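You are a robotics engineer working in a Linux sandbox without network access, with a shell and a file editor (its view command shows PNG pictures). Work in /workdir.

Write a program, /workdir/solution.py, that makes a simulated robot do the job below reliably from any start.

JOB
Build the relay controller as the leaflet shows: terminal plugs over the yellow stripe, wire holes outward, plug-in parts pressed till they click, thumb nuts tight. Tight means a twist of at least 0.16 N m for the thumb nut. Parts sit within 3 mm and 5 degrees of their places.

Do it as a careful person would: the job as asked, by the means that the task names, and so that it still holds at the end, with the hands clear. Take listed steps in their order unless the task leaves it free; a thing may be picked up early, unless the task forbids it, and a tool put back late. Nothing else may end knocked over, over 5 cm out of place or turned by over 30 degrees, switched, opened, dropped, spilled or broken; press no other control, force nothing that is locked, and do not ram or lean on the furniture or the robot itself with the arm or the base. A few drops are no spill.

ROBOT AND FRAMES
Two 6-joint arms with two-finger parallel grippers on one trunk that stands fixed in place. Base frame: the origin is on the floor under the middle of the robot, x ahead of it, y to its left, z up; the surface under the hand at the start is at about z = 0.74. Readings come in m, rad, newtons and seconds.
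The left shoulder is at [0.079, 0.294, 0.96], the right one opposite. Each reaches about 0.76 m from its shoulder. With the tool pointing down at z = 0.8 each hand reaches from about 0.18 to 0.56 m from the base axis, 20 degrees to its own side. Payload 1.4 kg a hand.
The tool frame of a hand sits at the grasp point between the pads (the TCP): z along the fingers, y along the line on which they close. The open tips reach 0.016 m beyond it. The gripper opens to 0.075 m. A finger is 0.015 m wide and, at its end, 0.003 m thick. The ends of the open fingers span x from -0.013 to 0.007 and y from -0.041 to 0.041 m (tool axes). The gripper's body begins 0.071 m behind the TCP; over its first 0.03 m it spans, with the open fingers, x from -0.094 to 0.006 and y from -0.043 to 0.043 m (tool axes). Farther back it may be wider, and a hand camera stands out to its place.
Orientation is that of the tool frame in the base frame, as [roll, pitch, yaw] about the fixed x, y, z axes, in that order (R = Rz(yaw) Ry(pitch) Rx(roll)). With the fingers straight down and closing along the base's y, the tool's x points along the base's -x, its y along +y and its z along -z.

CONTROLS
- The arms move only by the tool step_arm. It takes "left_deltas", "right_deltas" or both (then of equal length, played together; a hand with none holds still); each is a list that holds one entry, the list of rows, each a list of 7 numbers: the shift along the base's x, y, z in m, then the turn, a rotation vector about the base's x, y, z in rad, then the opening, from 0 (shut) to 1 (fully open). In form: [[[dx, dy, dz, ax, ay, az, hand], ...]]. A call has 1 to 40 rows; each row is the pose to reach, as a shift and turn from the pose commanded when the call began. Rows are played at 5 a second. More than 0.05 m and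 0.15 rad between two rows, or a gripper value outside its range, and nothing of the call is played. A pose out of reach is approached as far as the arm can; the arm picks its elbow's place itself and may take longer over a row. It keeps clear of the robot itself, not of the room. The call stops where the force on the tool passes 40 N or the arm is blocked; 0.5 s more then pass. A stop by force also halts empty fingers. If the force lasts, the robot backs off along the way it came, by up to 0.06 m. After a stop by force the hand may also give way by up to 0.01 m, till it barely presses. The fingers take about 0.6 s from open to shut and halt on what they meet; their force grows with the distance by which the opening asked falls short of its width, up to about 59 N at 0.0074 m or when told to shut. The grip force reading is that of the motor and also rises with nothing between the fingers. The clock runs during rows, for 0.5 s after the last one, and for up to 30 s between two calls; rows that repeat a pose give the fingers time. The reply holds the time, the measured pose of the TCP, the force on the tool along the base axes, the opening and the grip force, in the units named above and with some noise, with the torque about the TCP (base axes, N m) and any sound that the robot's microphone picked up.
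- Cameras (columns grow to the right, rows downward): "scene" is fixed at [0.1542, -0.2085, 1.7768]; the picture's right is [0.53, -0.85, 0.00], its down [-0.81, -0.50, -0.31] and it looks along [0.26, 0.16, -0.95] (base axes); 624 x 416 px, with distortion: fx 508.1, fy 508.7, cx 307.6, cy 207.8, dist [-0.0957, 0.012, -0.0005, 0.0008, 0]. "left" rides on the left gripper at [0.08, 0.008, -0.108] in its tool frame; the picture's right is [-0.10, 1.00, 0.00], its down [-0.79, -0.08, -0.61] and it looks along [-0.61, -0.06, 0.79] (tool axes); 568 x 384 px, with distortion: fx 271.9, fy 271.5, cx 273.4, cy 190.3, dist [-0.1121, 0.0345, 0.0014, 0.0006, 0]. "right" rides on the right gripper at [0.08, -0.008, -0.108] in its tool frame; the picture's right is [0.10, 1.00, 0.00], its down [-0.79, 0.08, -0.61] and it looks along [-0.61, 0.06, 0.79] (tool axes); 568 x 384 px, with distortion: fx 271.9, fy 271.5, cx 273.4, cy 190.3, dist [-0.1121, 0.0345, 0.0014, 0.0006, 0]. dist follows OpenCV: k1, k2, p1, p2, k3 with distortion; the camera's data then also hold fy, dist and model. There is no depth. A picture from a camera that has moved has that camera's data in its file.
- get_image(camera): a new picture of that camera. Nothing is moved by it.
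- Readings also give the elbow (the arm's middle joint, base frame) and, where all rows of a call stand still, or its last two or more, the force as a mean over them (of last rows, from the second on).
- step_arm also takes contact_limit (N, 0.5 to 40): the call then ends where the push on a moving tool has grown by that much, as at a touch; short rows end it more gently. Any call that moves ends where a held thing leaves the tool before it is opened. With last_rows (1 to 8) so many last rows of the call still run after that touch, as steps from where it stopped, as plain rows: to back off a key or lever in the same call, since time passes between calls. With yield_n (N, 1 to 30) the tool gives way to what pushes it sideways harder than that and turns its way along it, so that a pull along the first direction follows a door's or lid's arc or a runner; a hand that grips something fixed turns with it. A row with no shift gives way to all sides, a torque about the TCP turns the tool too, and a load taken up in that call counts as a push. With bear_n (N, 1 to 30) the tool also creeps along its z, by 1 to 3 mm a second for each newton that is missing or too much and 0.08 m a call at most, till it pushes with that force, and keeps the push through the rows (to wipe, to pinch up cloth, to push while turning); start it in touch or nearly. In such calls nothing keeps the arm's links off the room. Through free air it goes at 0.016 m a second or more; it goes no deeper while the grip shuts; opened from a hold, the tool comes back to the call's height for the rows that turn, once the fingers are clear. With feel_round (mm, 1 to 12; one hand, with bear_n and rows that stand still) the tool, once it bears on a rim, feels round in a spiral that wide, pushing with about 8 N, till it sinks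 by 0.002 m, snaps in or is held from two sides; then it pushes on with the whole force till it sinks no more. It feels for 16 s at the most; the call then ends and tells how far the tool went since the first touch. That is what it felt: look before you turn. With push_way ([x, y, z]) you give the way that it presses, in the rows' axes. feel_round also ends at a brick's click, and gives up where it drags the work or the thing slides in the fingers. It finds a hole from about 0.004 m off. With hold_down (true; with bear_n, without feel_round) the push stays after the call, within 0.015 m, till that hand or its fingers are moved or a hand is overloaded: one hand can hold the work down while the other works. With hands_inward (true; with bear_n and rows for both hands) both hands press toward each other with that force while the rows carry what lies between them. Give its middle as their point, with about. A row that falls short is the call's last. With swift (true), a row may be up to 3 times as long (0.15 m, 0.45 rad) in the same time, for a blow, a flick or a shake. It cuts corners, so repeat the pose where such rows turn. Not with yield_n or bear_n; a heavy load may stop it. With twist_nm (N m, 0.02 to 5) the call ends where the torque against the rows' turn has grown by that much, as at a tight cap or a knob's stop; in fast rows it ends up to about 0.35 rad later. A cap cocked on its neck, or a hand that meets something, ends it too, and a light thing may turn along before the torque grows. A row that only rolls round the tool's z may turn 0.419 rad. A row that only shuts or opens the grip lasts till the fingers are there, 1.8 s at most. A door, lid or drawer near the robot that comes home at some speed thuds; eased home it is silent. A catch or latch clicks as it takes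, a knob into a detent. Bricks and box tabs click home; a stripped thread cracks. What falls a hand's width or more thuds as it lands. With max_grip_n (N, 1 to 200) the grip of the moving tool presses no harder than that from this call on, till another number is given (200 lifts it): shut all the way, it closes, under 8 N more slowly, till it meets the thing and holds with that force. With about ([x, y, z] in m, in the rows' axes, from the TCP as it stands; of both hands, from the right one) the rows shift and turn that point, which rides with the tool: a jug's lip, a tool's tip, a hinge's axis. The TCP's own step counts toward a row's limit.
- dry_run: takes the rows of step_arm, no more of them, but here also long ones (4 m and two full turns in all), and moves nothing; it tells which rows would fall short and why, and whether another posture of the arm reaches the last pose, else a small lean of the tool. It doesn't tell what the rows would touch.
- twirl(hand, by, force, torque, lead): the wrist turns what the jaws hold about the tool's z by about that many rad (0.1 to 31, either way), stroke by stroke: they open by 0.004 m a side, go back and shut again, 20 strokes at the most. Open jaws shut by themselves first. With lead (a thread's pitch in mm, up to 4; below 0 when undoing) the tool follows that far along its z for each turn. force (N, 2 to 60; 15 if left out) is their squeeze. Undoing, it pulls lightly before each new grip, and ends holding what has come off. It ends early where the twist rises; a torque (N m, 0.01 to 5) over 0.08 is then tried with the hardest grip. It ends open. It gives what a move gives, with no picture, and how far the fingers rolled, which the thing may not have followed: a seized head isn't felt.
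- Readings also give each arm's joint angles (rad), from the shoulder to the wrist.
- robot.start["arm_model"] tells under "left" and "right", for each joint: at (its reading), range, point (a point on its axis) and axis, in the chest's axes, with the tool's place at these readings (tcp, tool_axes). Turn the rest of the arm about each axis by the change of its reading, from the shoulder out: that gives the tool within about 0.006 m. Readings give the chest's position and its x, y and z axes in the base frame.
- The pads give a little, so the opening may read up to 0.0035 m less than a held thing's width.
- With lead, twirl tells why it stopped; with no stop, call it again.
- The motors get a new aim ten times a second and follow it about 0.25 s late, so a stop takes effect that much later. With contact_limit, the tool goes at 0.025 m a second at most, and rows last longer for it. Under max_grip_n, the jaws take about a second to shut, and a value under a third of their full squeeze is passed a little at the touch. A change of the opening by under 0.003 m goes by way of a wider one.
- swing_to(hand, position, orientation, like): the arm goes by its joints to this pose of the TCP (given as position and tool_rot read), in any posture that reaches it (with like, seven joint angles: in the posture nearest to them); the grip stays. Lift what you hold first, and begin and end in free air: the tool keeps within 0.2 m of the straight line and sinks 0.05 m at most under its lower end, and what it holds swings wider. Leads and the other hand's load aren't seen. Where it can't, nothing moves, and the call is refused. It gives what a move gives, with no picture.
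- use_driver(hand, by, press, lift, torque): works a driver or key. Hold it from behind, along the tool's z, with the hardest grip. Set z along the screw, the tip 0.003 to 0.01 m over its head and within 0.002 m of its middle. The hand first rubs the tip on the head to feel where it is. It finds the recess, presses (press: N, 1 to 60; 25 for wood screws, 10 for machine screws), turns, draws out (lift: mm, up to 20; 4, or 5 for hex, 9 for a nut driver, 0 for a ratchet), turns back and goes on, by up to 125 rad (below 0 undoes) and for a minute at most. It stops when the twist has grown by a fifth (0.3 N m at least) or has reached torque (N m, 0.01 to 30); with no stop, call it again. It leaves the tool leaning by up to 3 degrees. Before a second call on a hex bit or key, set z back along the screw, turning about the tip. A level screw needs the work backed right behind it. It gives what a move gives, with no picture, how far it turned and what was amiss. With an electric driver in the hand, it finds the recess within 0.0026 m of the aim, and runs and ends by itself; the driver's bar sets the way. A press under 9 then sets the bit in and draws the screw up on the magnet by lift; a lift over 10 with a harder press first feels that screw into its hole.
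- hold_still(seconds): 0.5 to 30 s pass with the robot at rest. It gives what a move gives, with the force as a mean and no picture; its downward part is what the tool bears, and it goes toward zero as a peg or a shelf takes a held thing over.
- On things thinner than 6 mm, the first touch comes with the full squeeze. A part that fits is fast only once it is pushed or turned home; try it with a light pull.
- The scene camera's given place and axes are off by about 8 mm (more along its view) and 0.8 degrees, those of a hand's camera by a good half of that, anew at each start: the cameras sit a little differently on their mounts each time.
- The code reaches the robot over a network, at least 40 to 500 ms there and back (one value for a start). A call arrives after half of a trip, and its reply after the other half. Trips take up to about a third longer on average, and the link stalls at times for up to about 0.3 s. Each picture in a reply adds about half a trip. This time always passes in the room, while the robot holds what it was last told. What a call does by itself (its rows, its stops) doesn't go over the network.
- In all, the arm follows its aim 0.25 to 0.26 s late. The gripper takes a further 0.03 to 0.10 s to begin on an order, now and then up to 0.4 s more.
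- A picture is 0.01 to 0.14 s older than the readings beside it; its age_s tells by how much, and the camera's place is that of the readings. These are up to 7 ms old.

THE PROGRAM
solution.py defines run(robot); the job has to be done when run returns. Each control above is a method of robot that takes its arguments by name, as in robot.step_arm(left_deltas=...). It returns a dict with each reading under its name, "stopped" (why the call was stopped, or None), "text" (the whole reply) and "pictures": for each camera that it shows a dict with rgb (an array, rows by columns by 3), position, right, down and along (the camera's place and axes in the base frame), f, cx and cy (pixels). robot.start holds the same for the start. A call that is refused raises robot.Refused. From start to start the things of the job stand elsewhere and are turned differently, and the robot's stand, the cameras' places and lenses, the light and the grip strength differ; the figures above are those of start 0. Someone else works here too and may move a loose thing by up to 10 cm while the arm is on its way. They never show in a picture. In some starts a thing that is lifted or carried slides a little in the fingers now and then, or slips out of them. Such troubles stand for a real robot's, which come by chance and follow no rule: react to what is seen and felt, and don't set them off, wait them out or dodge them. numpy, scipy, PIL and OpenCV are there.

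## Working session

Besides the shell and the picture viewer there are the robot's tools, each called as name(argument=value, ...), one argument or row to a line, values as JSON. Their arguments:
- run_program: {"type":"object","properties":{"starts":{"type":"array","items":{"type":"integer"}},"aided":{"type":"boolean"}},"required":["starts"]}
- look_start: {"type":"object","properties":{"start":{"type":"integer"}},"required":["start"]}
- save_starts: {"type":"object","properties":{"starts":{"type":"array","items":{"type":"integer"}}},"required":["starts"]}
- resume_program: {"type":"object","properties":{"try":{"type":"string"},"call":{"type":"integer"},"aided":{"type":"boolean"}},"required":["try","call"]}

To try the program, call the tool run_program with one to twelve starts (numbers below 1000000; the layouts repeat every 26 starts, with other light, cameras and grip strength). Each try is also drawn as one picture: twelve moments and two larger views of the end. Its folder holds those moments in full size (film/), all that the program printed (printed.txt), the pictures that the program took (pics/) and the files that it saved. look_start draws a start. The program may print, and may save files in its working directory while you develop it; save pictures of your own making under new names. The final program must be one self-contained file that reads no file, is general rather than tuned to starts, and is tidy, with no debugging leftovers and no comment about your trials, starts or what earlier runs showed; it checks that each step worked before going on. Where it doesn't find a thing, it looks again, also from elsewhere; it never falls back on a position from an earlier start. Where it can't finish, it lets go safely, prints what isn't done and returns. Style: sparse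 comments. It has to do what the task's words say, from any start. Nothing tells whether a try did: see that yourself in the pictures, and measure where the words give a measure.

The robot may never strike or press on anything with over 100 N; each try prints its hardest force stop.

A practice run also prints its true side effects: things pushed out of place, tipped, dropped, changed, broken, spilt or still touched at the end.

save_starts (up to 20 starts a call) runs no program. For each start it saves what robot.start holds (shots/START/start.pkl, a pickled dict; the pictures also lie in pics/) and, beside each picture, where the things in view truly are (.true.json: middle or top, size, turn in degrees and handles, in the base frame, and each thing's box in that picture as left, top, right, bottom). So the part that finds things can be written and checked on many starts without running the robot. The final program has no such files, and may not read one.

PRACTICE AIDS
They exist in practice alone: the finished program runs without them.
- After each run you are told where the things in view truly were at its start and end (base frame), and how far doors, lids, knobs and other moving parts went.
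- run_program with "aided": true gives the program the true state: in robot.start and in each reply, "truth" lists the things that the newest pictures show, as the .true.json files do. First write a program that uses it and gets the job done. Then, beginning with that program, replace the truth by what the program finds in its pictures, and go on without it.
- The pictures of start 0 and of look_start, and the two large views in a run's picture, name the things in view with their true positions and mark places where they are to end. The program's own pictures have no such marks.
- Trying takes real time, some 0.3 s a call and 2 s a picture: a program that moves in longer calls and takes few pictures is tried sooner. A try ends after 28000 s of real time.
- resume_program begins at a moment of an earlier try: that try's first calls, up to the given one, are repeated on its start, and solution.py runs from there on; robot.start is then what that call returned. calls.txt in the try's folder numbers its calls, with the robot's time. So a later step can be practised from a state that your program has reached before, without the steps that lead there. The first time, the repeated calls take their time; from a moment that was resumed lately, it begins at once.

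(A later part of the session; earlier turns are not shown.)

View /workdir/v/m0.png

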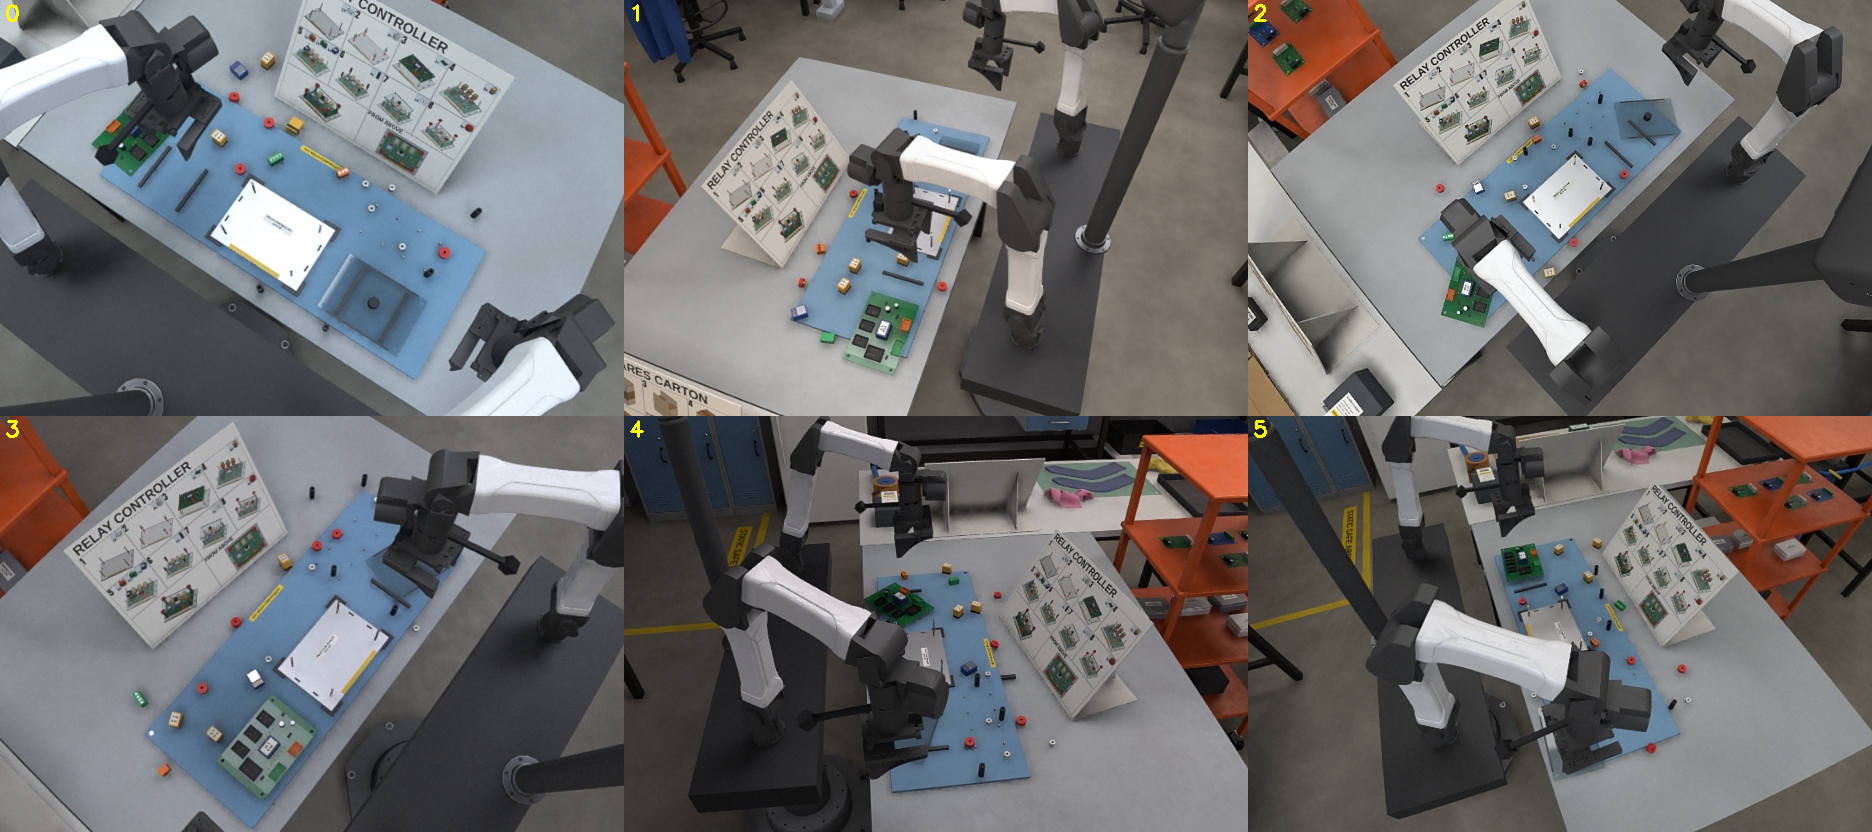

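View /workdir/v/m6.png

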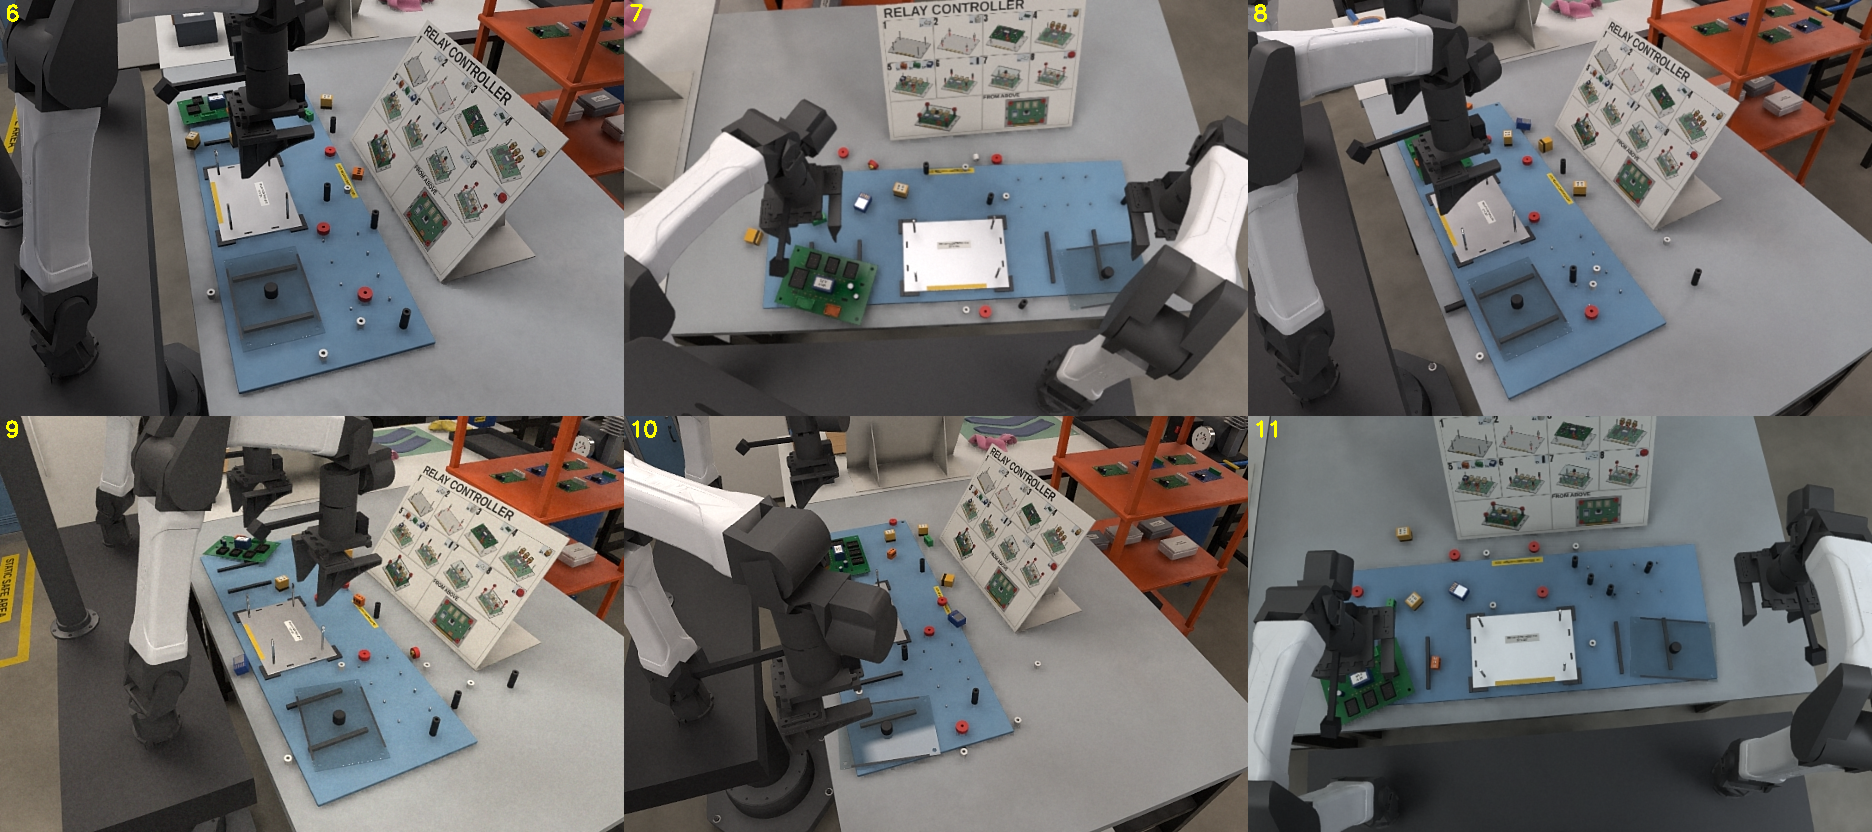

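```bash
cd /workdir; cat > solution.py <<'EOF'
import numpy as np, os, time, pickle, sys
from scipy.spatial.transform import Rotation as Rot

def run(robot):
    print(os.getcwd(), os.listdir('.'), os.cpu_count())
    print([k for k in dir(robot) if not k.startswith('_')])
    st = robot.start
    cmd = {h: (np.array(st[h+'_position']), Rot.from_euler('xyz', st[h+'_tool_rot'])) for h in ('left','right')}
    def move(h, p, R, g=1.0):
        p0, R0 = cmd[h]
        d = np.array(p)-p0; rv = (R*R0.inv()).as_rotvec()
        n = int(max(np.linalg.norm(d)/0.04, np.linalg.norm(rv)/0.12))+1
        rows = [[*(d*k/n), *(rv*k/n), g] for k in range(1,n+1)]
        t=time.time()
        r = robot.step_arm(**{h+'_deltas':[[[float(x) for x in w] for w in rows]]})
        cmd[h]=(np.array(p),R)
        print('move',h,p,np.round(R.as_euler('xyz'),3),time.time()-t, list(r.get('pictures',{})))
        print(r['text'])
        return r
    def pic(c):
        t=time.time(); r=robot.get_image(camera=c); print('pic',time.time()-t, r.keys()); return r
    D = Rot.from_matrix(np.diag([-1,1,-1.]))
    def ori(yaw=0,tilt=0):
        return Rot.from_euler('z',yaw,degrees=True)*Rot.from_euler('y',-tilt,degrees=True)*D
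    move('left',[0.42,0.374,0.86],ori()); r=pic('left'); print(r['text'])
    move('left',[0.47,0.206,0.82],ori()); pic('left')
    move('left',[0.50,0.078,0.82],ori()); pic('left')
    move('left',[0.60,0.07,0.95],ori(0,35)); pic('left')
    move('left',[0.60,-0.05,0.95],ori(0,35)); pic('left')
    move('left',[0.60,-0.07,0.86],ori(0,35)); pic('left')
    move('left',[0.40,0.0,0.90],ori(0,0)); pic('left')
    print(robot.dry_run(left_deltas=[[[0.3,0,-0.1,0,0,0,1]]]))
    pic('scene')
EOF
```

```text
(no output)
```

run_program(
  starts=[0],
  aided=true,
)

```text
start 0: the program ran to its end; ended at 12 s after 16 calls; force stops 0; side effects: none; picture: runs/003_start0/film.png
truly, at the start (base frame, m): short spacer middle [0.463, -0.242, 0.754], turned 123.0 degrees; long spacer middle [0.238, -0.048, 0.759], turned -54.0 degrees; short spacer middle [0.499, -0.149, 0.754], turned -11.0 degrees; long spacer middle [0.442, -0.313, 0.767], turned -42.0 degrees; short spacer middle [0.539, -0.111, 0.754], turned 79.0 degrees; long spacer middle [0.243, -0.197, 0.759], turned -44.0 degrees; short spacer middle [0.565, -0.162, 0.746], turned -2.0 degrees; long spacer middle [0.608, -0.339, 0.759], turned -75.0 degrees; main board middle [0.381, 0.374, 0.761], turned 174.0 degrees; clear cover middle [0.332, -0.25, 0.767], turned -90.0 degrees; plug-in relay middle [0.677, 0.229, 0.755], turned 83.0 degrees; plug-in relay middle [0.457, 0.206, 0.763], turned -5.0 degrees; plug-in relay middle [0.574, 0.088, 0.75], turned 0.0 degrees; green terminal plug middle [0.484, 0.078, 0.758], turned -27.0 degrees; orange terminal plug middle [0.533, -0.058, 0.758], turned -33.0 degrees; processor module middle [0.624, 0.273, 0.749], turned -14.0 degrees
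truly, at the end (base frame, m): short spacer middle [0.463, -0.242, 0.754], turned 123.0 degrees; long spacer middle [0.238, -0.048, 0.759], turned -54.0 degrees; short spacer middle [0.499, -0.149, 0.754], turned -11.0 degrees; long spacer middle [0.442, -0.313, 0.767], turned -42.0 degrees; short spacer middle [0.539, -0.111, 0.754], turned 79.0 degrees; long spacer middle [0.243, -0.197, 0.759], turned -44.0 degrees; short spacer middle [0.565, -0.162, 0.746], turned -2.0 degrees; long spacer middle [0.608, -0.339, 0.759], turned -75.0 degrees; main board middle [0.381, 0.374, 0.761], turned 174.0 degrees; clear cover middle [0.332, -0.25, 0.767], turned -90.0 degrees; plug-in relay middle [0.457, 0.206, 0.763], turned -5.0 degrees; plug-in relay middle [0.574, 0.088, 0.75], turned 0.0 degrees; green terminal plug middle [0.484, 0.078, 0.758], turned -27.0 degrees; orange terminal plug middle [0.533, -0.058, 0.758], turned -33.0 degrees; thumb nut middle [0.547, 0.138, 0.755], turned 179.0 degrees; thumb nut middle [0.425, 0.129, 0.755], turned 19.0 degrees
209 m and 0.0 rad; no clear posture reaches the last pose from here)', 'truth': [{'name': 'short spacer', 'centre': [0.463, -0.242, 0.754], 'size': [0.013, 0.013, 0.012], 'yaw': 123.0, 'tilt': 0, 'foot_top_z': [0.748, 0.76]}, {'name': 'long spacer', 'centre': [0.238, -0.048, 0.759], 'size': [0.013, 0.013, 0.038], 'yaw': -54.0, 'tilt': 0, 'foot_top_z': [0.74, 0.778]}, {'name': 'short spacer', 'centre': [0.499, -0.149, 0.754], 'size': [0.013, 0.013, 0.012], 'yaw': -11.0, 'tilt': 0, 'foot_top_z': [0.748, 0.76]}, {'name': 'long spacer', 'centre': [0.442, -0.313, 0.767], 'size': [0.013, 0.013, 0.038], 'yaw': -42.0, 'tilt': 0, 'foot_top_z': [0.748, 0.786]}, {'name': 'short spacer', 'centre': [0.539, -0.111, 0.754], 'size':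 [0.013, 0.013, 0.012], 'yaw': 79.0, 'tilt': 0, 'foot_top_z': [0.748, 0.76]}, {'name': 'long spacer', 'centre': [0.243, -0.197, 0.759], 'size': [0.013, 0.013, 0.038], 'yaw': -44.0, 'tilt': 0, 'foot_top_z': [0.74, 0.778]}, {'name': 'short spacer', 'centre': [0.565, -0.162, 0.746], 'size': [0.013, 0.013, 0.012], 'yaw': -2.0, 'tilt': 0, 'foot_top_z': [0.74, 0.752]}, {'name': 'long spacer', 'centre': [0.608, -0.339, 0.759], 'size': [0.013, 0.013, 0.038], 'yaw': -75.0, 'tilt': 0, 'foot_top_z': [0.74, 0.778]}, {'name': 'main board', 'centre': [0.381, 0.374, 0.761], 'size': [0.18, 0.125, 0.027], 'yaw': 174.0, 'tilt': 0, 'foot_top_z': [0.748, 0.775]}, {'name': 'clear cover', 'centre': [0.332, -0.25, 0.767], 'size': [0.18, 0.125, 0.022], 'yaw': -90.0, 'tilt': 0, 'foot_top_z': [0.756, 0.778]}, {'name': 'plug-in relay', 'centre': [0.677, 0.229, 0.755], 'size': [0.02, 0.028, 0.03], 'yaw': 83.0, 'tilt': 0, 'foot_top_z': [0.74, 0.77]}, {'name': 'plug-in relay', 'centre': [0.457, 0.206, 0.763], 'size': [0.02, 0.028, 0.03], 'yaw': -5.0, 'tilt': 0, 'foot_top_z': [0.748, 0.778]}, {'name': 'plug-in relay', 'centre': [0.574, 0.088, 0.75], 'size': [0.02, 0.028, 0.03], 'yaw': 0.0, 'tilt': 90, 'foot_top_z': [0.74, 0.76]}, {'name': 'green terminal plug', 'centre': [0.484, 0.078, 0.758], 'size': [0.032, 0.015, 0.021], 'yaw': -27.0, 'tilt': 0, 'foot_top_z': [0.748, 0.769]}, {'name': 'orange terminal plug', 'centre': [0.533, -0.058, 0.758], 'size': [0.024, 0.015, 0.021], 'yaw': -33.0, 'tilt': 0, 'foot_top_z': [0.748, 0.769]}, {'name': 'processor module', 'centre': [0.624, 0.273, 0.749], 'size': [0.026, 0.036, 0.019], 'yaw': -14.0, 'tilt': 0, 'foot_top_z': [0.74, 0.759]}], 'pictures': {}}
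pic 0.8821802139282227 dict_keys(['stopped', 'text', 'taken', 'truth', 'pictures'])
```

```bash
cd /workdir; ls -R runs/003_start0 | head -70; cut -c1-600 runs/003_start0/printed.txt | head -60; cat runs/003_start0/calls.txt | cut -c1-200
```

```text
runs/003_start0:
calls.txt
film
film.png
pics
printed.txt
solution.py

runs/003_start0/film:
00_0s.png
01_0s.png
02_5s.png
03_5s.png
04_5s.png
05_11s.png
06_11s.png
07_12s.png
08_12s.png
09_12s.png
10_12s.png
11_12s.png

runs/003_start0/pics:
000_left.json
000_left.png
000_right.json
000_right.png
000_scene.json
000_scene.png
002_left.json
002_left.png
004_left.json
004_left.png
007_left.json
007_left.png
009_left.json
009_left.png
011_left.json
011_left.png
013_left.json
013_left.png
016_left.json
016_left.png
018_scene.json
018_scene.png
/workdir/runs/003_start0 ['.link', 'solution.py', 'printed.txt', 'pics'] 2
['Refused', 'start']
move left [0.42, 0.374, 0.86] [3.142 0.    3.142] 1.9411630630493164 []
time: 1.8
left_position: [0.416, 0.3722, 0.8624]
left_tool_rot: [3.142, -0.005, -3.14]
left_ft_force: [-6.8, -3.3, -0.2]
left_moment: [-0.01, 0.07, 0.08]
left_grip_width: 0.0749
left_finger_force: 0.1
left_joint angles: [-0.178, 0.593, 0.0, 1.527, 1.028, 1.571, -0.176]
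left_elbow: [0.2252, 0.3299, 1.1789]
right_position: [0.2806, -0.4357, 0.9597]
right_tool_rot: [-3.131, -0.002, 3.138]
right_ft_force: [0.1, 0.2, -0.1]
right_moment: [0.0, 0.04, 0.01]
right_grip_width: 0.0749
right_finger_force: 0.0
right_joint angles: [-0.469, 0.096, 0.0, 1.805, 1.236, 1.581, -0.466]
right_elbow: [0.0999, -0.3199, 1.2231]
left joints allow a turn about the tool's z of: [1.92, -2.269]
chest position: [-0.0, -0.0, 0.9599]
chest axes: [[1.0, 0.0, 0.0], [0.0, 1.0, 0.0], [0.0, 0.0, 1.0]]
pic 0.8913047313690186 dict_keys(['stopped', 'text', 'taken', 'truth', 'pictures'])
taken
move left [0.47, 0.206, 0.82] [3.142 0.    3.142] 1.217043161392212 []
time: 3.5
left_position: [0.4683, 0.2084, 0.8233]
left_tool_rot: [-3.137, 0.003, 3.138]
left_ft_force: [-8.8, 2.6, 0.3]
left_moment: [0.0, -0.07, -0.06]
left_grip_width: 0.0749
left_finger_force: 0.0
left_joint angles: [0.199, 0.85, 0.0, 1.244, 1.042, 1.567, 0.194]
left_elbow: [0.2741, 0.2572, 1.1339]
right_position: [0.2804, -0.4359, 0.9597]
right_tool_rot: [-3.131, -0.002, 3.138]
right_ft_force: [1.0, 0.6, 1.2]
right_moment: [0.01, 0.01, -0.01]
right_grip_width: 0.0749
right_finger_force: 0.0
right_joint angles: [-0.469, 0.096, 0.0, 1.805, 1.236, 1.581, -0.466]
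right_elbow: [0.1, -0.3209, 1.2229]
left joints allow a turn about the tool's z of: [2.269, -1.92]
chest position: [-0.0, -0.0, 0.9599]
chest axes: [[1.0, 0.0, 0.0], [0.0, 1.0, 0.0], [0.0, 0.0, 1.0]]
pic 0.7895350456237793 dict_keys(['stopped', 'text', 'taken', 'truth', 'pictures'])
move left [0.5, 0.078, 0.82] [3.142 0.    3.142] 1.231947422027588 []
time: 5.0
left_position: [0.4948, 0.0874, 0.8219]
left_tool_rot: [-3.138, -0.01, 3.138]
left_ft_force: [-3.1, 1.8, 0.9]
left_moment: [-0.04, -0.06, -0.08]
left_grip_width: 0.0749
left_finger_force: 0.0
left_joint angles: [0.415, 1.339, 0.0, 0.311, 1.501, 1.564, 0.412]
left_elbow: [0.3128, 0.1883, 1.0208]
left hand out of reach, approached as far as the arm can: row 4 (row 4: joint 4 at its end (1 is at the shoulder); short by 0.006 m and 0.0 rad)
right_position: [0.2806, -0.4357, 0.9597]
right_tool_rot: [-3.131, -0.002, 3.138]
1 1.8 s step_arm
2 1.9 s get_image
3 3.5 s step_arm
4 3.6 s get_image
5 5.0 s step_arm
6 5.1 s get_image
7 7.0 s step_arm
8 7.1 s get_image
9 7.9 s step_arm
10 8.0 s get_image
11 9.4 s step_arm
12 9.5 s get_image
13 11.3 s step_arm
14 11.4 s get_image
15 11.6 s dry_run
16 11.7 s get_image
```

```bash
cd /workdir; grep -a "out of reach\|stopped" runs/003_start0/printed.txt | cut -c1-400 | grep -v "^pic"; cat > mont.py <<'EOF'
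import sys,cv2,numpy as np
# usage: mont.py out scale cols file[:x0,y0,x1,y1]...
out,sc,cols=sys.argv[1],float(sys.argv[2]),int(sys.argv[3])
ims=[]
for a in sys.argv[4:]:
    f,_,c=a.partition(':'); im=cv2.imread(f)
    if c:
        x0,y0,x1,y1=map(int,c.split(',')); im=im[y0:y1,x0:x1]
    im=cv2.resize(im,None,fx=sc,fy=sc,interpolation=cv2.INTER_CUBIC if sc>1 else cv2.INTER_AREA)
    cv2.putText(im,f.split('/')[-1][:-4],(3,14),0,0.45,(0,255,255),1)
    ims.append(im)
H=max(i.shape[0] for i in ims);W=max(i.shape[1] for i in ims)
rows=(len(ims)+cols-1)//cols
M=np.zeros((rows*H,cols*W,3),np.uint8)
for k,i in enumerate(ims): M[k//cols*H:k//cols*H+i.shape[0],k%cols*W:k%cols*W+i.shape[1]]=i
cv2.imwrite(out,M)
EOF
P=runs/003_start0/pics; python3 mont.py v/a.png 1.5 2 $P/002_left.png $P/004_left.png $P/007_left.png $P/016_left.png;  python3 mont.py v/b.png 1.5 2 $P/009_left.png $P/011_left.png $P/013_left.png $P/018_scene.png
```

```text
left hand out of reach, approached as far as the arm can: row 4 (row 4: joint 4 at its end (1 is at the shoulder); short by 0.006 m and 0.0 rad)
left hand out of reach, approached as far as the arm can: row 1 (row 1: the arm can't take that pose from this posture; short by 0.02 m and 0.0 rad)
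{'stopped': None, 'text': 'left hand would fall short: row 1 (row 1: joint 4 at its end (1 is at the shoulder); short by 0.209 m and 0.0 rad; no clear posture reaches the last pose from here)', 'left hand would fall short': 'row 1 (row 1: joint 4 at its end (1 is at the shoulder); short by 0.209 m and 0.0 rad; no clear posture reaches the last pose from here)', 'truth': [{'name': 'short spacer', '
```

View /workdir/v/a.png

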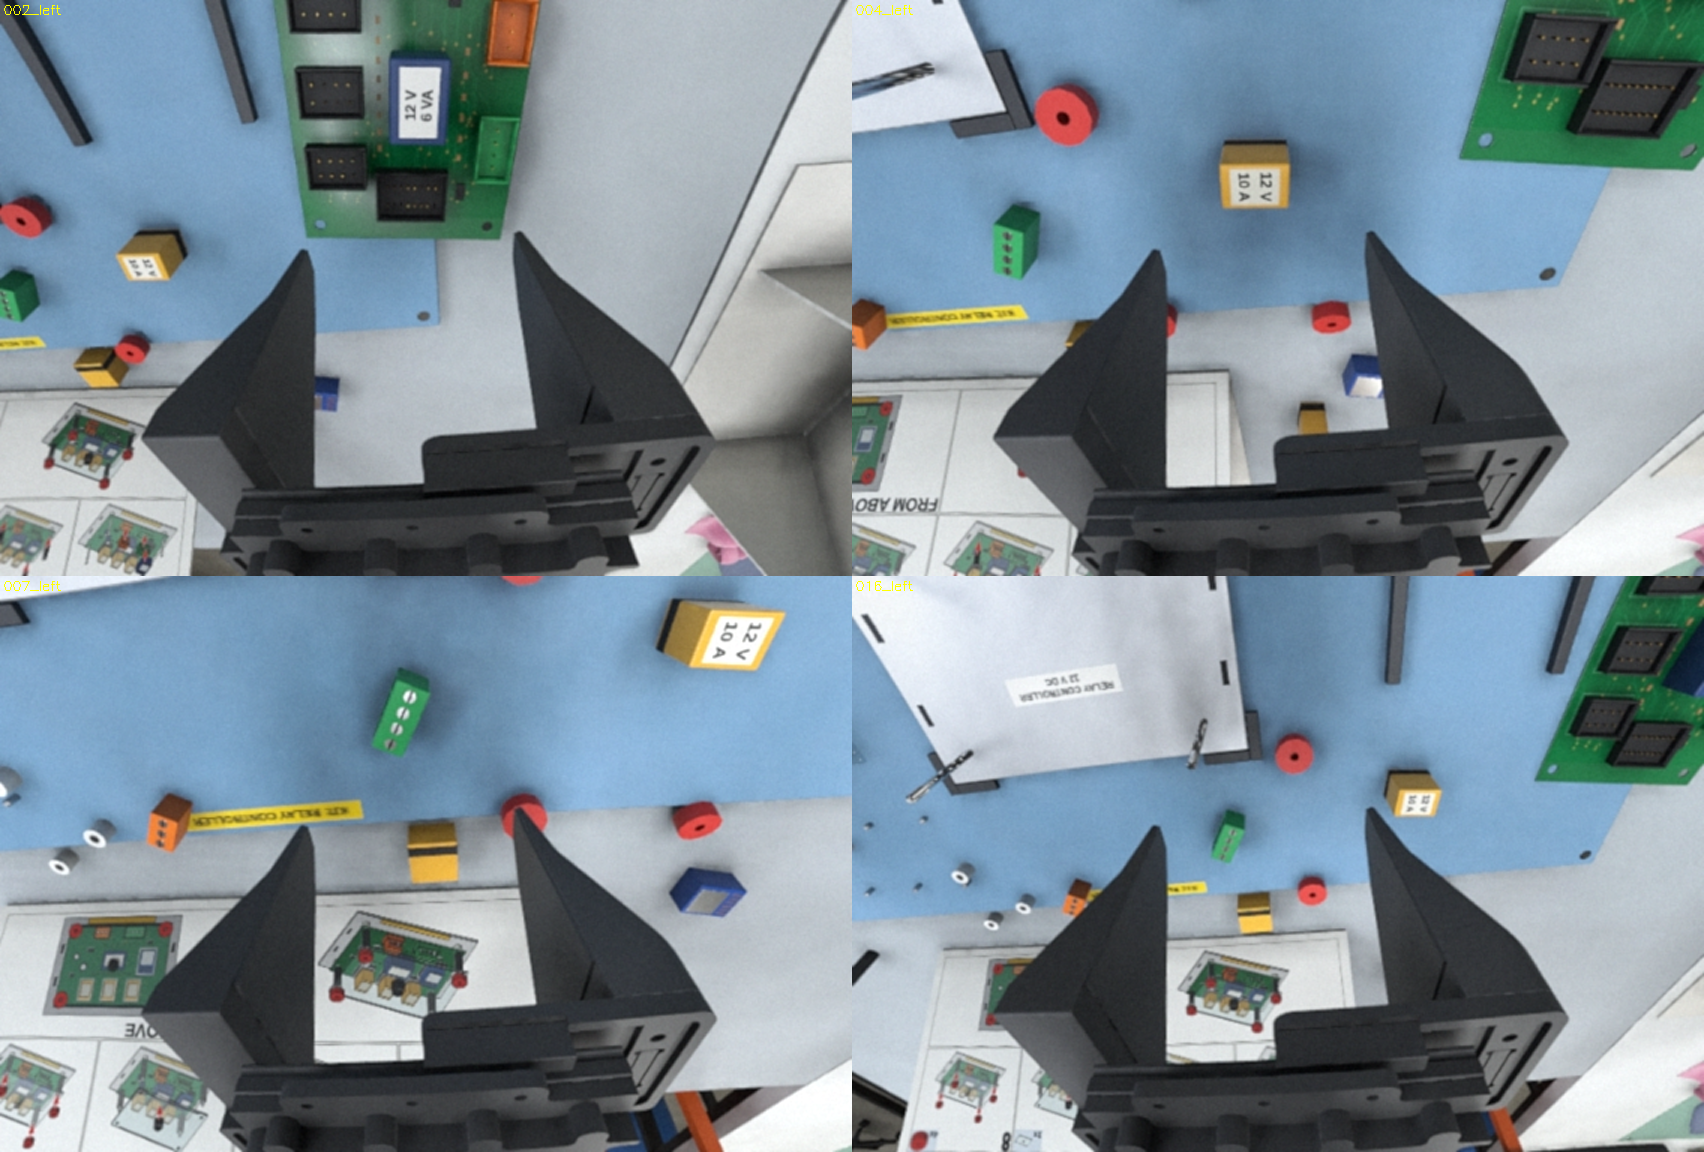

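View /workdir/v/b.png

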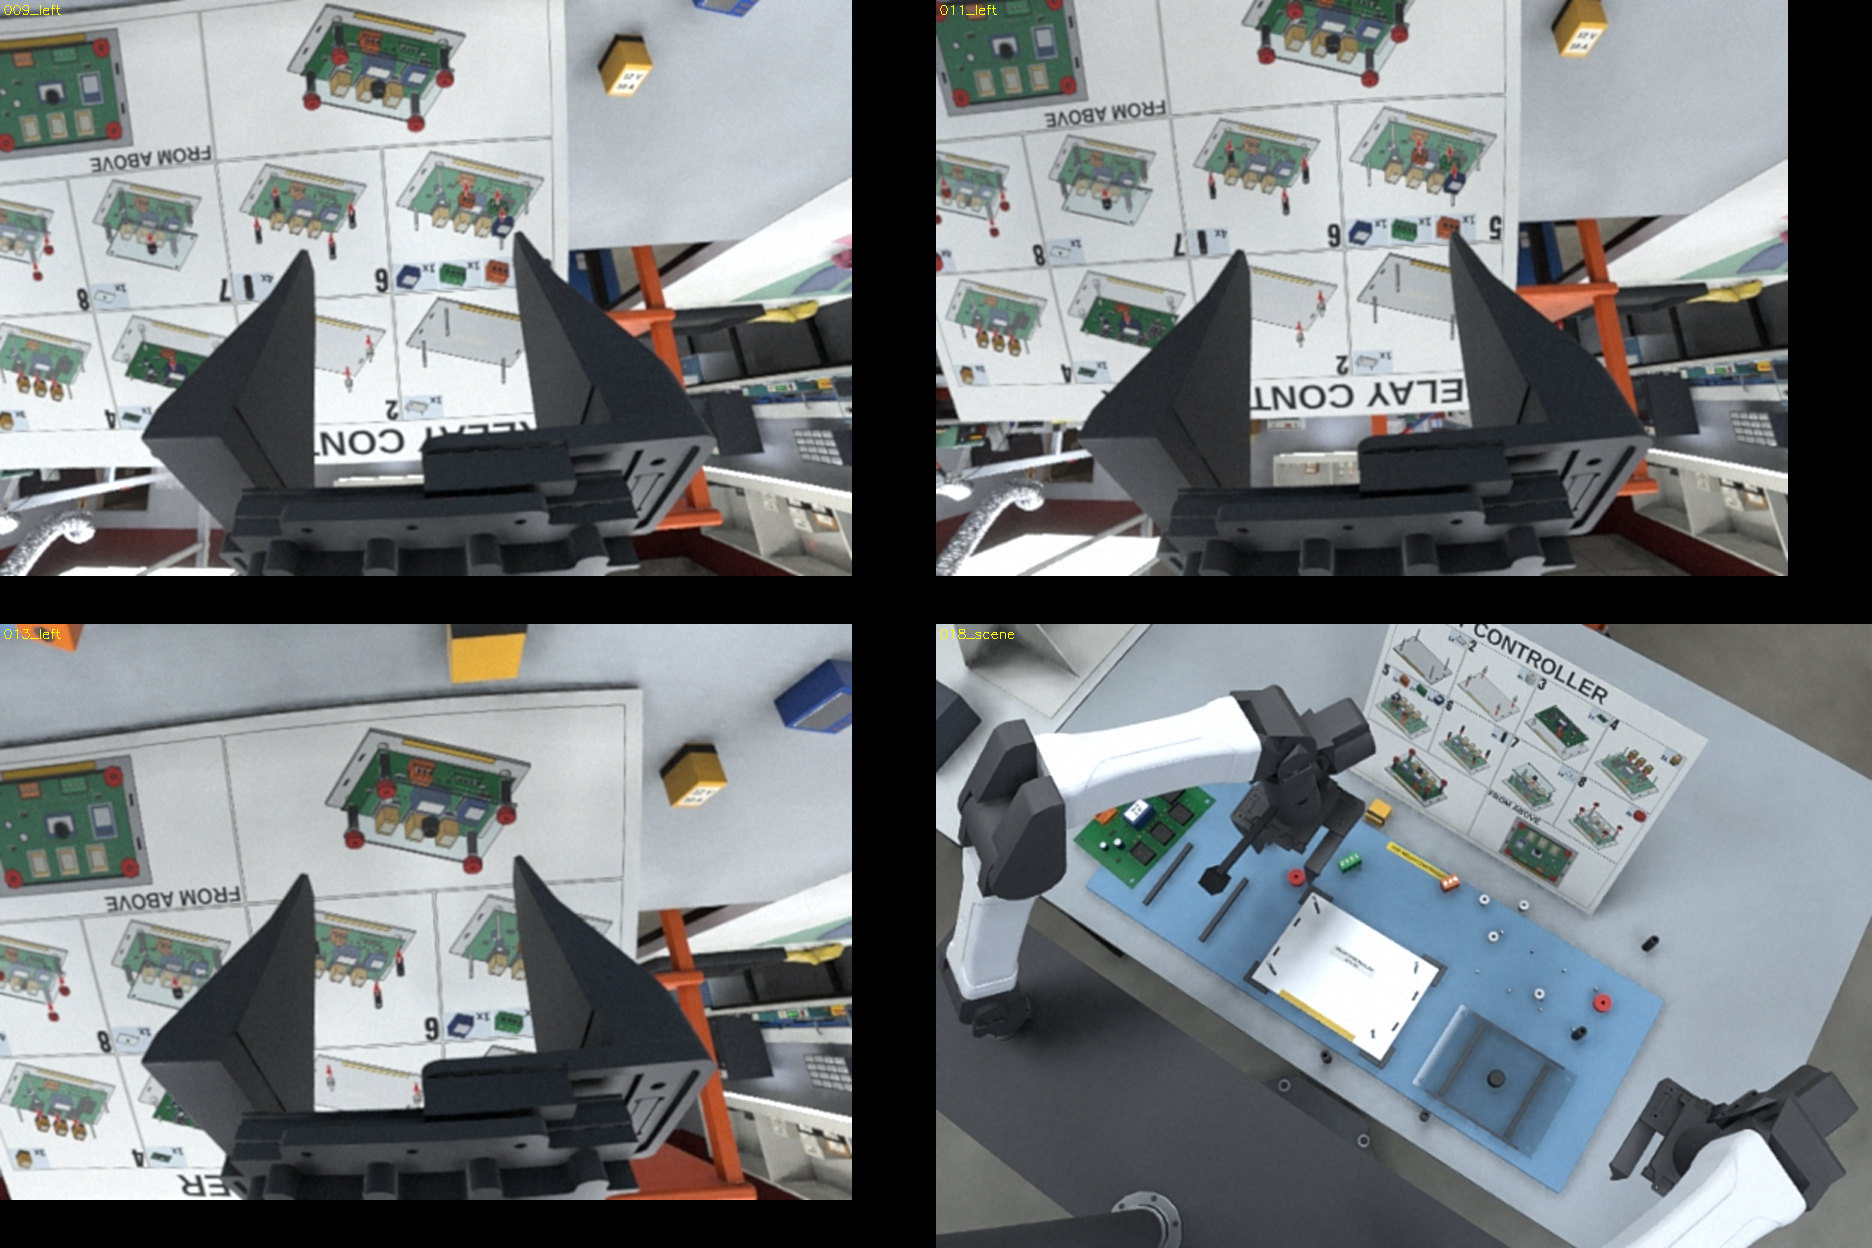

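```bash
cd /workdir; cat > t1.py <<'EOF'
import pickle,numpy as np
from scipy.spatial.transform import Rotation as Rot
np.set_printoptions(precision=5,suppress=True,linewidth=150)
for h in ('left','right'):
    out=[]
    for s in range(26):
        d=pickle.load(open(f'shots/{s}/start.pkl','rb')); m=d['arm_model'][h]
        P=np.array(m['point']+[m['tcp']]);A=np.array(m['axis']);T=np.array(m['tool_axes'])
        q0=np.array([0,0,0,np.pi/2,0,np.pi/2,0])
        for j in (0,1,3,4,5,6):
            R=Rot.from_rotvec(A[j]/np.linalg.norm(A[j])*(q0[j]-m['at'][j])).as_matrix()
            P[j+1:]=(P[j+1:]-P[j])@R.T+P[j]; A[j+1:]=A[j+1:]@R.T; T=R@T.T; T=T.T
        out.append(np.vstack([P,A,T]))
    out=np.array(out); print(h); print(np.hstack([out.mean(0),out.std(0)]))
for s in range(0,26,3):
    d=pickle.load(open(f'shots/{s}/start.pkl','rb'))
    for h in ('left','right'):
        c=d['pictures'][h]; R=Rot.from_euler('xyz',d[h+'_tool_rot']).as_matrix()
        print(s,h,R.T@(c['position']-d[h+'_position']),R.T@c['right'],R.T@c['along'],c['f'],c['fy'],c['cx'],c['cy'],c['dist'],c['rgb'].shape)
    c=d['pictures']['scene'];print('  ',c['f'],c['rgb'].shape,c['model'])
EOF
python3 t1.py
```

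```text
left
[[ 0.06     0.3     -0.0409   0.       0.       0.     ]
 [ 0.08     0.29998 -0.       0.00003  0.00002  0.     ]
 [ 0.08     0.29998 -0.       0.00003  0.00002  0.     ]
 [ 0.07999  0.29997  0.264    0.00003  0.00002  0.00003]
 [ 0.32499  0.29997  0.32401  0.00002  0.00003  0.00004]
 [ 0.399    0.29999  0.36351  0.00005  0.00004  0.00005]
 [ 0.4343   0.3      0.32402  0.00002  0.00004  0.00006]
 [ 0.56529  0.3      0.28     0.00005  0.00004  0.00005]
 [ 0.       0.      -1.       0.       0.       0.     ]
 [ 0.       1.       0.       0.00006  0.00003  0.     ]
 [ 0.       0.       0.       0.       0.       0.     ]
 [ 0.       1.       0.       0.00006  0.00003  0.     ]
 [ 0.       1.       0.       0.00006  0.00003  0.     ]
 [ 0.       0.00001  0.99999  0.00009  0.00002  0.00002]
 [-1.       0.00001  0.       0.00003  0.00007  0.0001 ]
 [-0.      -0.00001 -1.00001  0.0001   0.00006  0.00002]
 [ 0.       1.      -0.00002  0.00007  0.00003  0.00006]
 [ 1.      -0.00001 -0.       0.00003  0.00007  0.0001 ]]
right
[[ 0.06    -0.3     -0.0409   0.       0.       0.     ]
 [ 0.08    -0.29999 -0.       0.00004  0.00003  0.     ]
 [ 0.08    -0.29999 -0.       0.00004  0.00003  0.     ]
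 [ 0.08001 -0.29998  0.26401  0.00003  0.00003  0.00003]
 [ 0.32501 -0.29997  0.32399  0.00003  0.00004  0.00004]
 [ 0.399   -0.3      0.36348  0.00007  0.00003  0.00004]
 [ 0.43431 -0.3      0.32398  0.00003  0.00003  0.00004]
 [ 0.56529 -0.3      0.27999  0.00006  0.00005  0.00005]
 [ 0.       0.       1.       0.       0.       0.     ]
 [ 0.       1.       0.       0.00005  0.00003  0.     ]
 [ 0.       0.       0.       0.       0.       0.     ]
 [ 0.       1.      -0.       0.00005  0.00003  0.     ]
 [ 0.       1.       0.       0.00005  0.00003  0.     ]
 [-0.00004 -0.      -1.00001  0.0001   0.00002  0.00003]
 [ 1.      -0.      -0.00003  0.00004  0.00008  0.00009]
 [-0.00002  0.00003 -1.00001  0.0001   0.00005  0.00001]
 [ 0.00001  1.       0.00002  0.00008  0.00003  0.00005]
 [ 1.      -0.      -0.00003  0.00004  0.00008  0.00009]]
0 left [ 0.07923  0.0083  -0.10876] [-0.09633  0.99529  0.00174] [-0.60814 -0.0603   0.79151] 271.9 271.5 273.4 190.3 [-0.1121  0.0345  0.0014  0.0006  0.    ] (384, 568, 3)
0 right [ 0.08049 -0.00773 -0.10756] [0.09775 0.99523 0.00175] [-0.60911  0.05846  0.79101] 271.9 271.5 273.4 190.3 [-0.1121  0.0345  0.0014  0.0006  0.    ] (384, 568, 3)
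   508.1 (416, 624, 3) radial
3 left [ 0.08068  0.00765 -0.10801] [-0.09618  0.99532  0.00173] [-0.60862 -0.06015  0.79111] 271.9 271.5 273.4 190.3 [-0.1121  0.0345  0.0014  0.0006  0.    ] (384, 568, 3)
3 right [ 0.07945 -0.00787 -0.10781] [0.09883 0.9951  0.00204] [-0.60935  0.05892  0.79076] 271.9 271.5 273.4 190.3 [-0.1121  0.0345  0.0014  0.0006  0.    ] (384, 568, 3)
   504.1 (416, 624, 3) radial
6 left [ 0.08049  0.00848 -0.108  ] [-0.09632  0.99536  0.00246] [-0.61052 -0.06104  0.78961] 271.9 271.5 273.4 190.3 [-0.1121  0.0345  0.0014  0.0006  0.    ] (384, 568, 3)
6 right [ 0.07968 -0.00832 -0.10771] [0.09818 0.99517 0.00243] [-0.60974  0.05831  0.79043] 271.9 271.5 273.4 190.3 [-0.1121  0.0345  0.0014  0.0006  0.    ] (384, 568, 3)
   498.9 (416, 624, 3) radial
9 left [ 0.08055  0.00756 -0.10834] [-0.09874  0.99506  0.00107] [-0.60847 -0.06127  0.79126] 271.9 271.5 273.4 190.3 [-0.1121  0.0345  0.0014  0.0006  0.    ] (384, 568, 3)
9 right [ 0.07918 -0.00802 -0.1077 ] [0.09658 0.99529 0.00086] [-0.60948  0.05846  0.79054] 271.9 271.5 273.4 190.3 [-0.1121  0.0345  0.0014  0.0006  0.    ] (384, 568, 3)
   472.1 (416, 624, 3) radial
12 left [ 0.08075  0.00802 -0.10858] [-0.09729  0.99528  0.00024] [-0.6082  -0.05971  0.79153] 271.9 271.5 273.4 190.3 [-0.1121  0.0345  0.0014  0.0006  0.    ] (384, 568, 3)
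12 right [ 0.07967 -0.00826 -0.10778] [ 0.09706  0.99527 -0.00143] [-0.60897  0.06054  0.79096] 271.9 271.5 273.4 190.3 [-0.1121  0.0345  0.0014  0.0006  0.    ] (384, 568, 3)
   513.0 (416, 624, 3) radial
15 left [ 0.07996  0.00743 -0.10838] [-0.09754  0.99523  0.00076] [-0.61077 -0.06042  0.78948] 271.9 271.5 273.4 190.3 [-0.1121  0.0345  0.0014  0.0006  0.    ] (384, 568, 3)
15 right [ 0.07959 -0.00773 -0.10773] [0.09719 0.9952  0.00115] [-0.61094  0.05876  0.7895 ] 271.9 271.5 273.4 190.3 [-0.1121  0.0345  0.0014  0.0006  0.    ] (384, 568, 3)
   513.0 (416, 624, 3) radial
18 left [ 0.07889  0.00737 -0.1081 ] [-0.09617  0.99536 -0.00125] [-0.60905 -0.05798  0.79092] 271.9 271.5 273.4 190.3 [-0.1121  0.0345  0.0014  0.0006  0.    ] (384, 568, 3)
18 right [ 0.07999 -0.00715 -0.10793] [ 0.09806  0.99514 -0.00063] [-0.60902  0.06044  0.79084] 271.9 271.5 273.4 190.3 [-0.1121  0.0345  0.0014  0.0006  0.    ] (384, 568, 3)
   513.0 (416, 624, 3) radial
21 left [ 0.07935  0.00789 -0.10821] [-0.09605  0.9954   0.00175] [-0.61112 -0.06033  0.78923] 271.9 271.5 273.4 190.3 [-0.1121  0.0345  0.0014  0.0006  0.    ] (384, 568, 3)
21 right [ 0.08002 -0.00733 -0.10783] [0.09832 0.99512 0.00095] [-0.60988  0.05955  0.79037] 271.9 271.5 273.4 190.3 [-0.1121  0.0345  0.0014  0.0006  0.    ] (384, 568, 3)
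   508.3 (416, 624, 3) radial
24 left [ 0.07895  0.00773 -0.10822] [-0.09768  0.99521 -0.00014] [-0.60927 -0.05974  0.79076] 271.9 271.5 273.4 190.3 [-0.1121  0.0345  0.0014  0.0006  0.    ] (384, 568, 3)
24 right [ 0.08019 -0.00754 -0.10773] [ 0.09758  0.99528 -0.00064] [-0.60925  0.06016  0.79077] 271.9 271.5 273.4 190.3 [-0.1121  0.0345  0.0014  0.0006  0.    ] (384, 568, 3)
   513.0 (416, 624, 3) radial
```

```bash
cd /workdir; python3 mont.py v/a.png 0.7 4 $(for s in 1 2 3 4 5 6; do echo shots/$s/pics/000_left.png shots/$s/pics/000_right.png; done)
```

```text
(no output)
```

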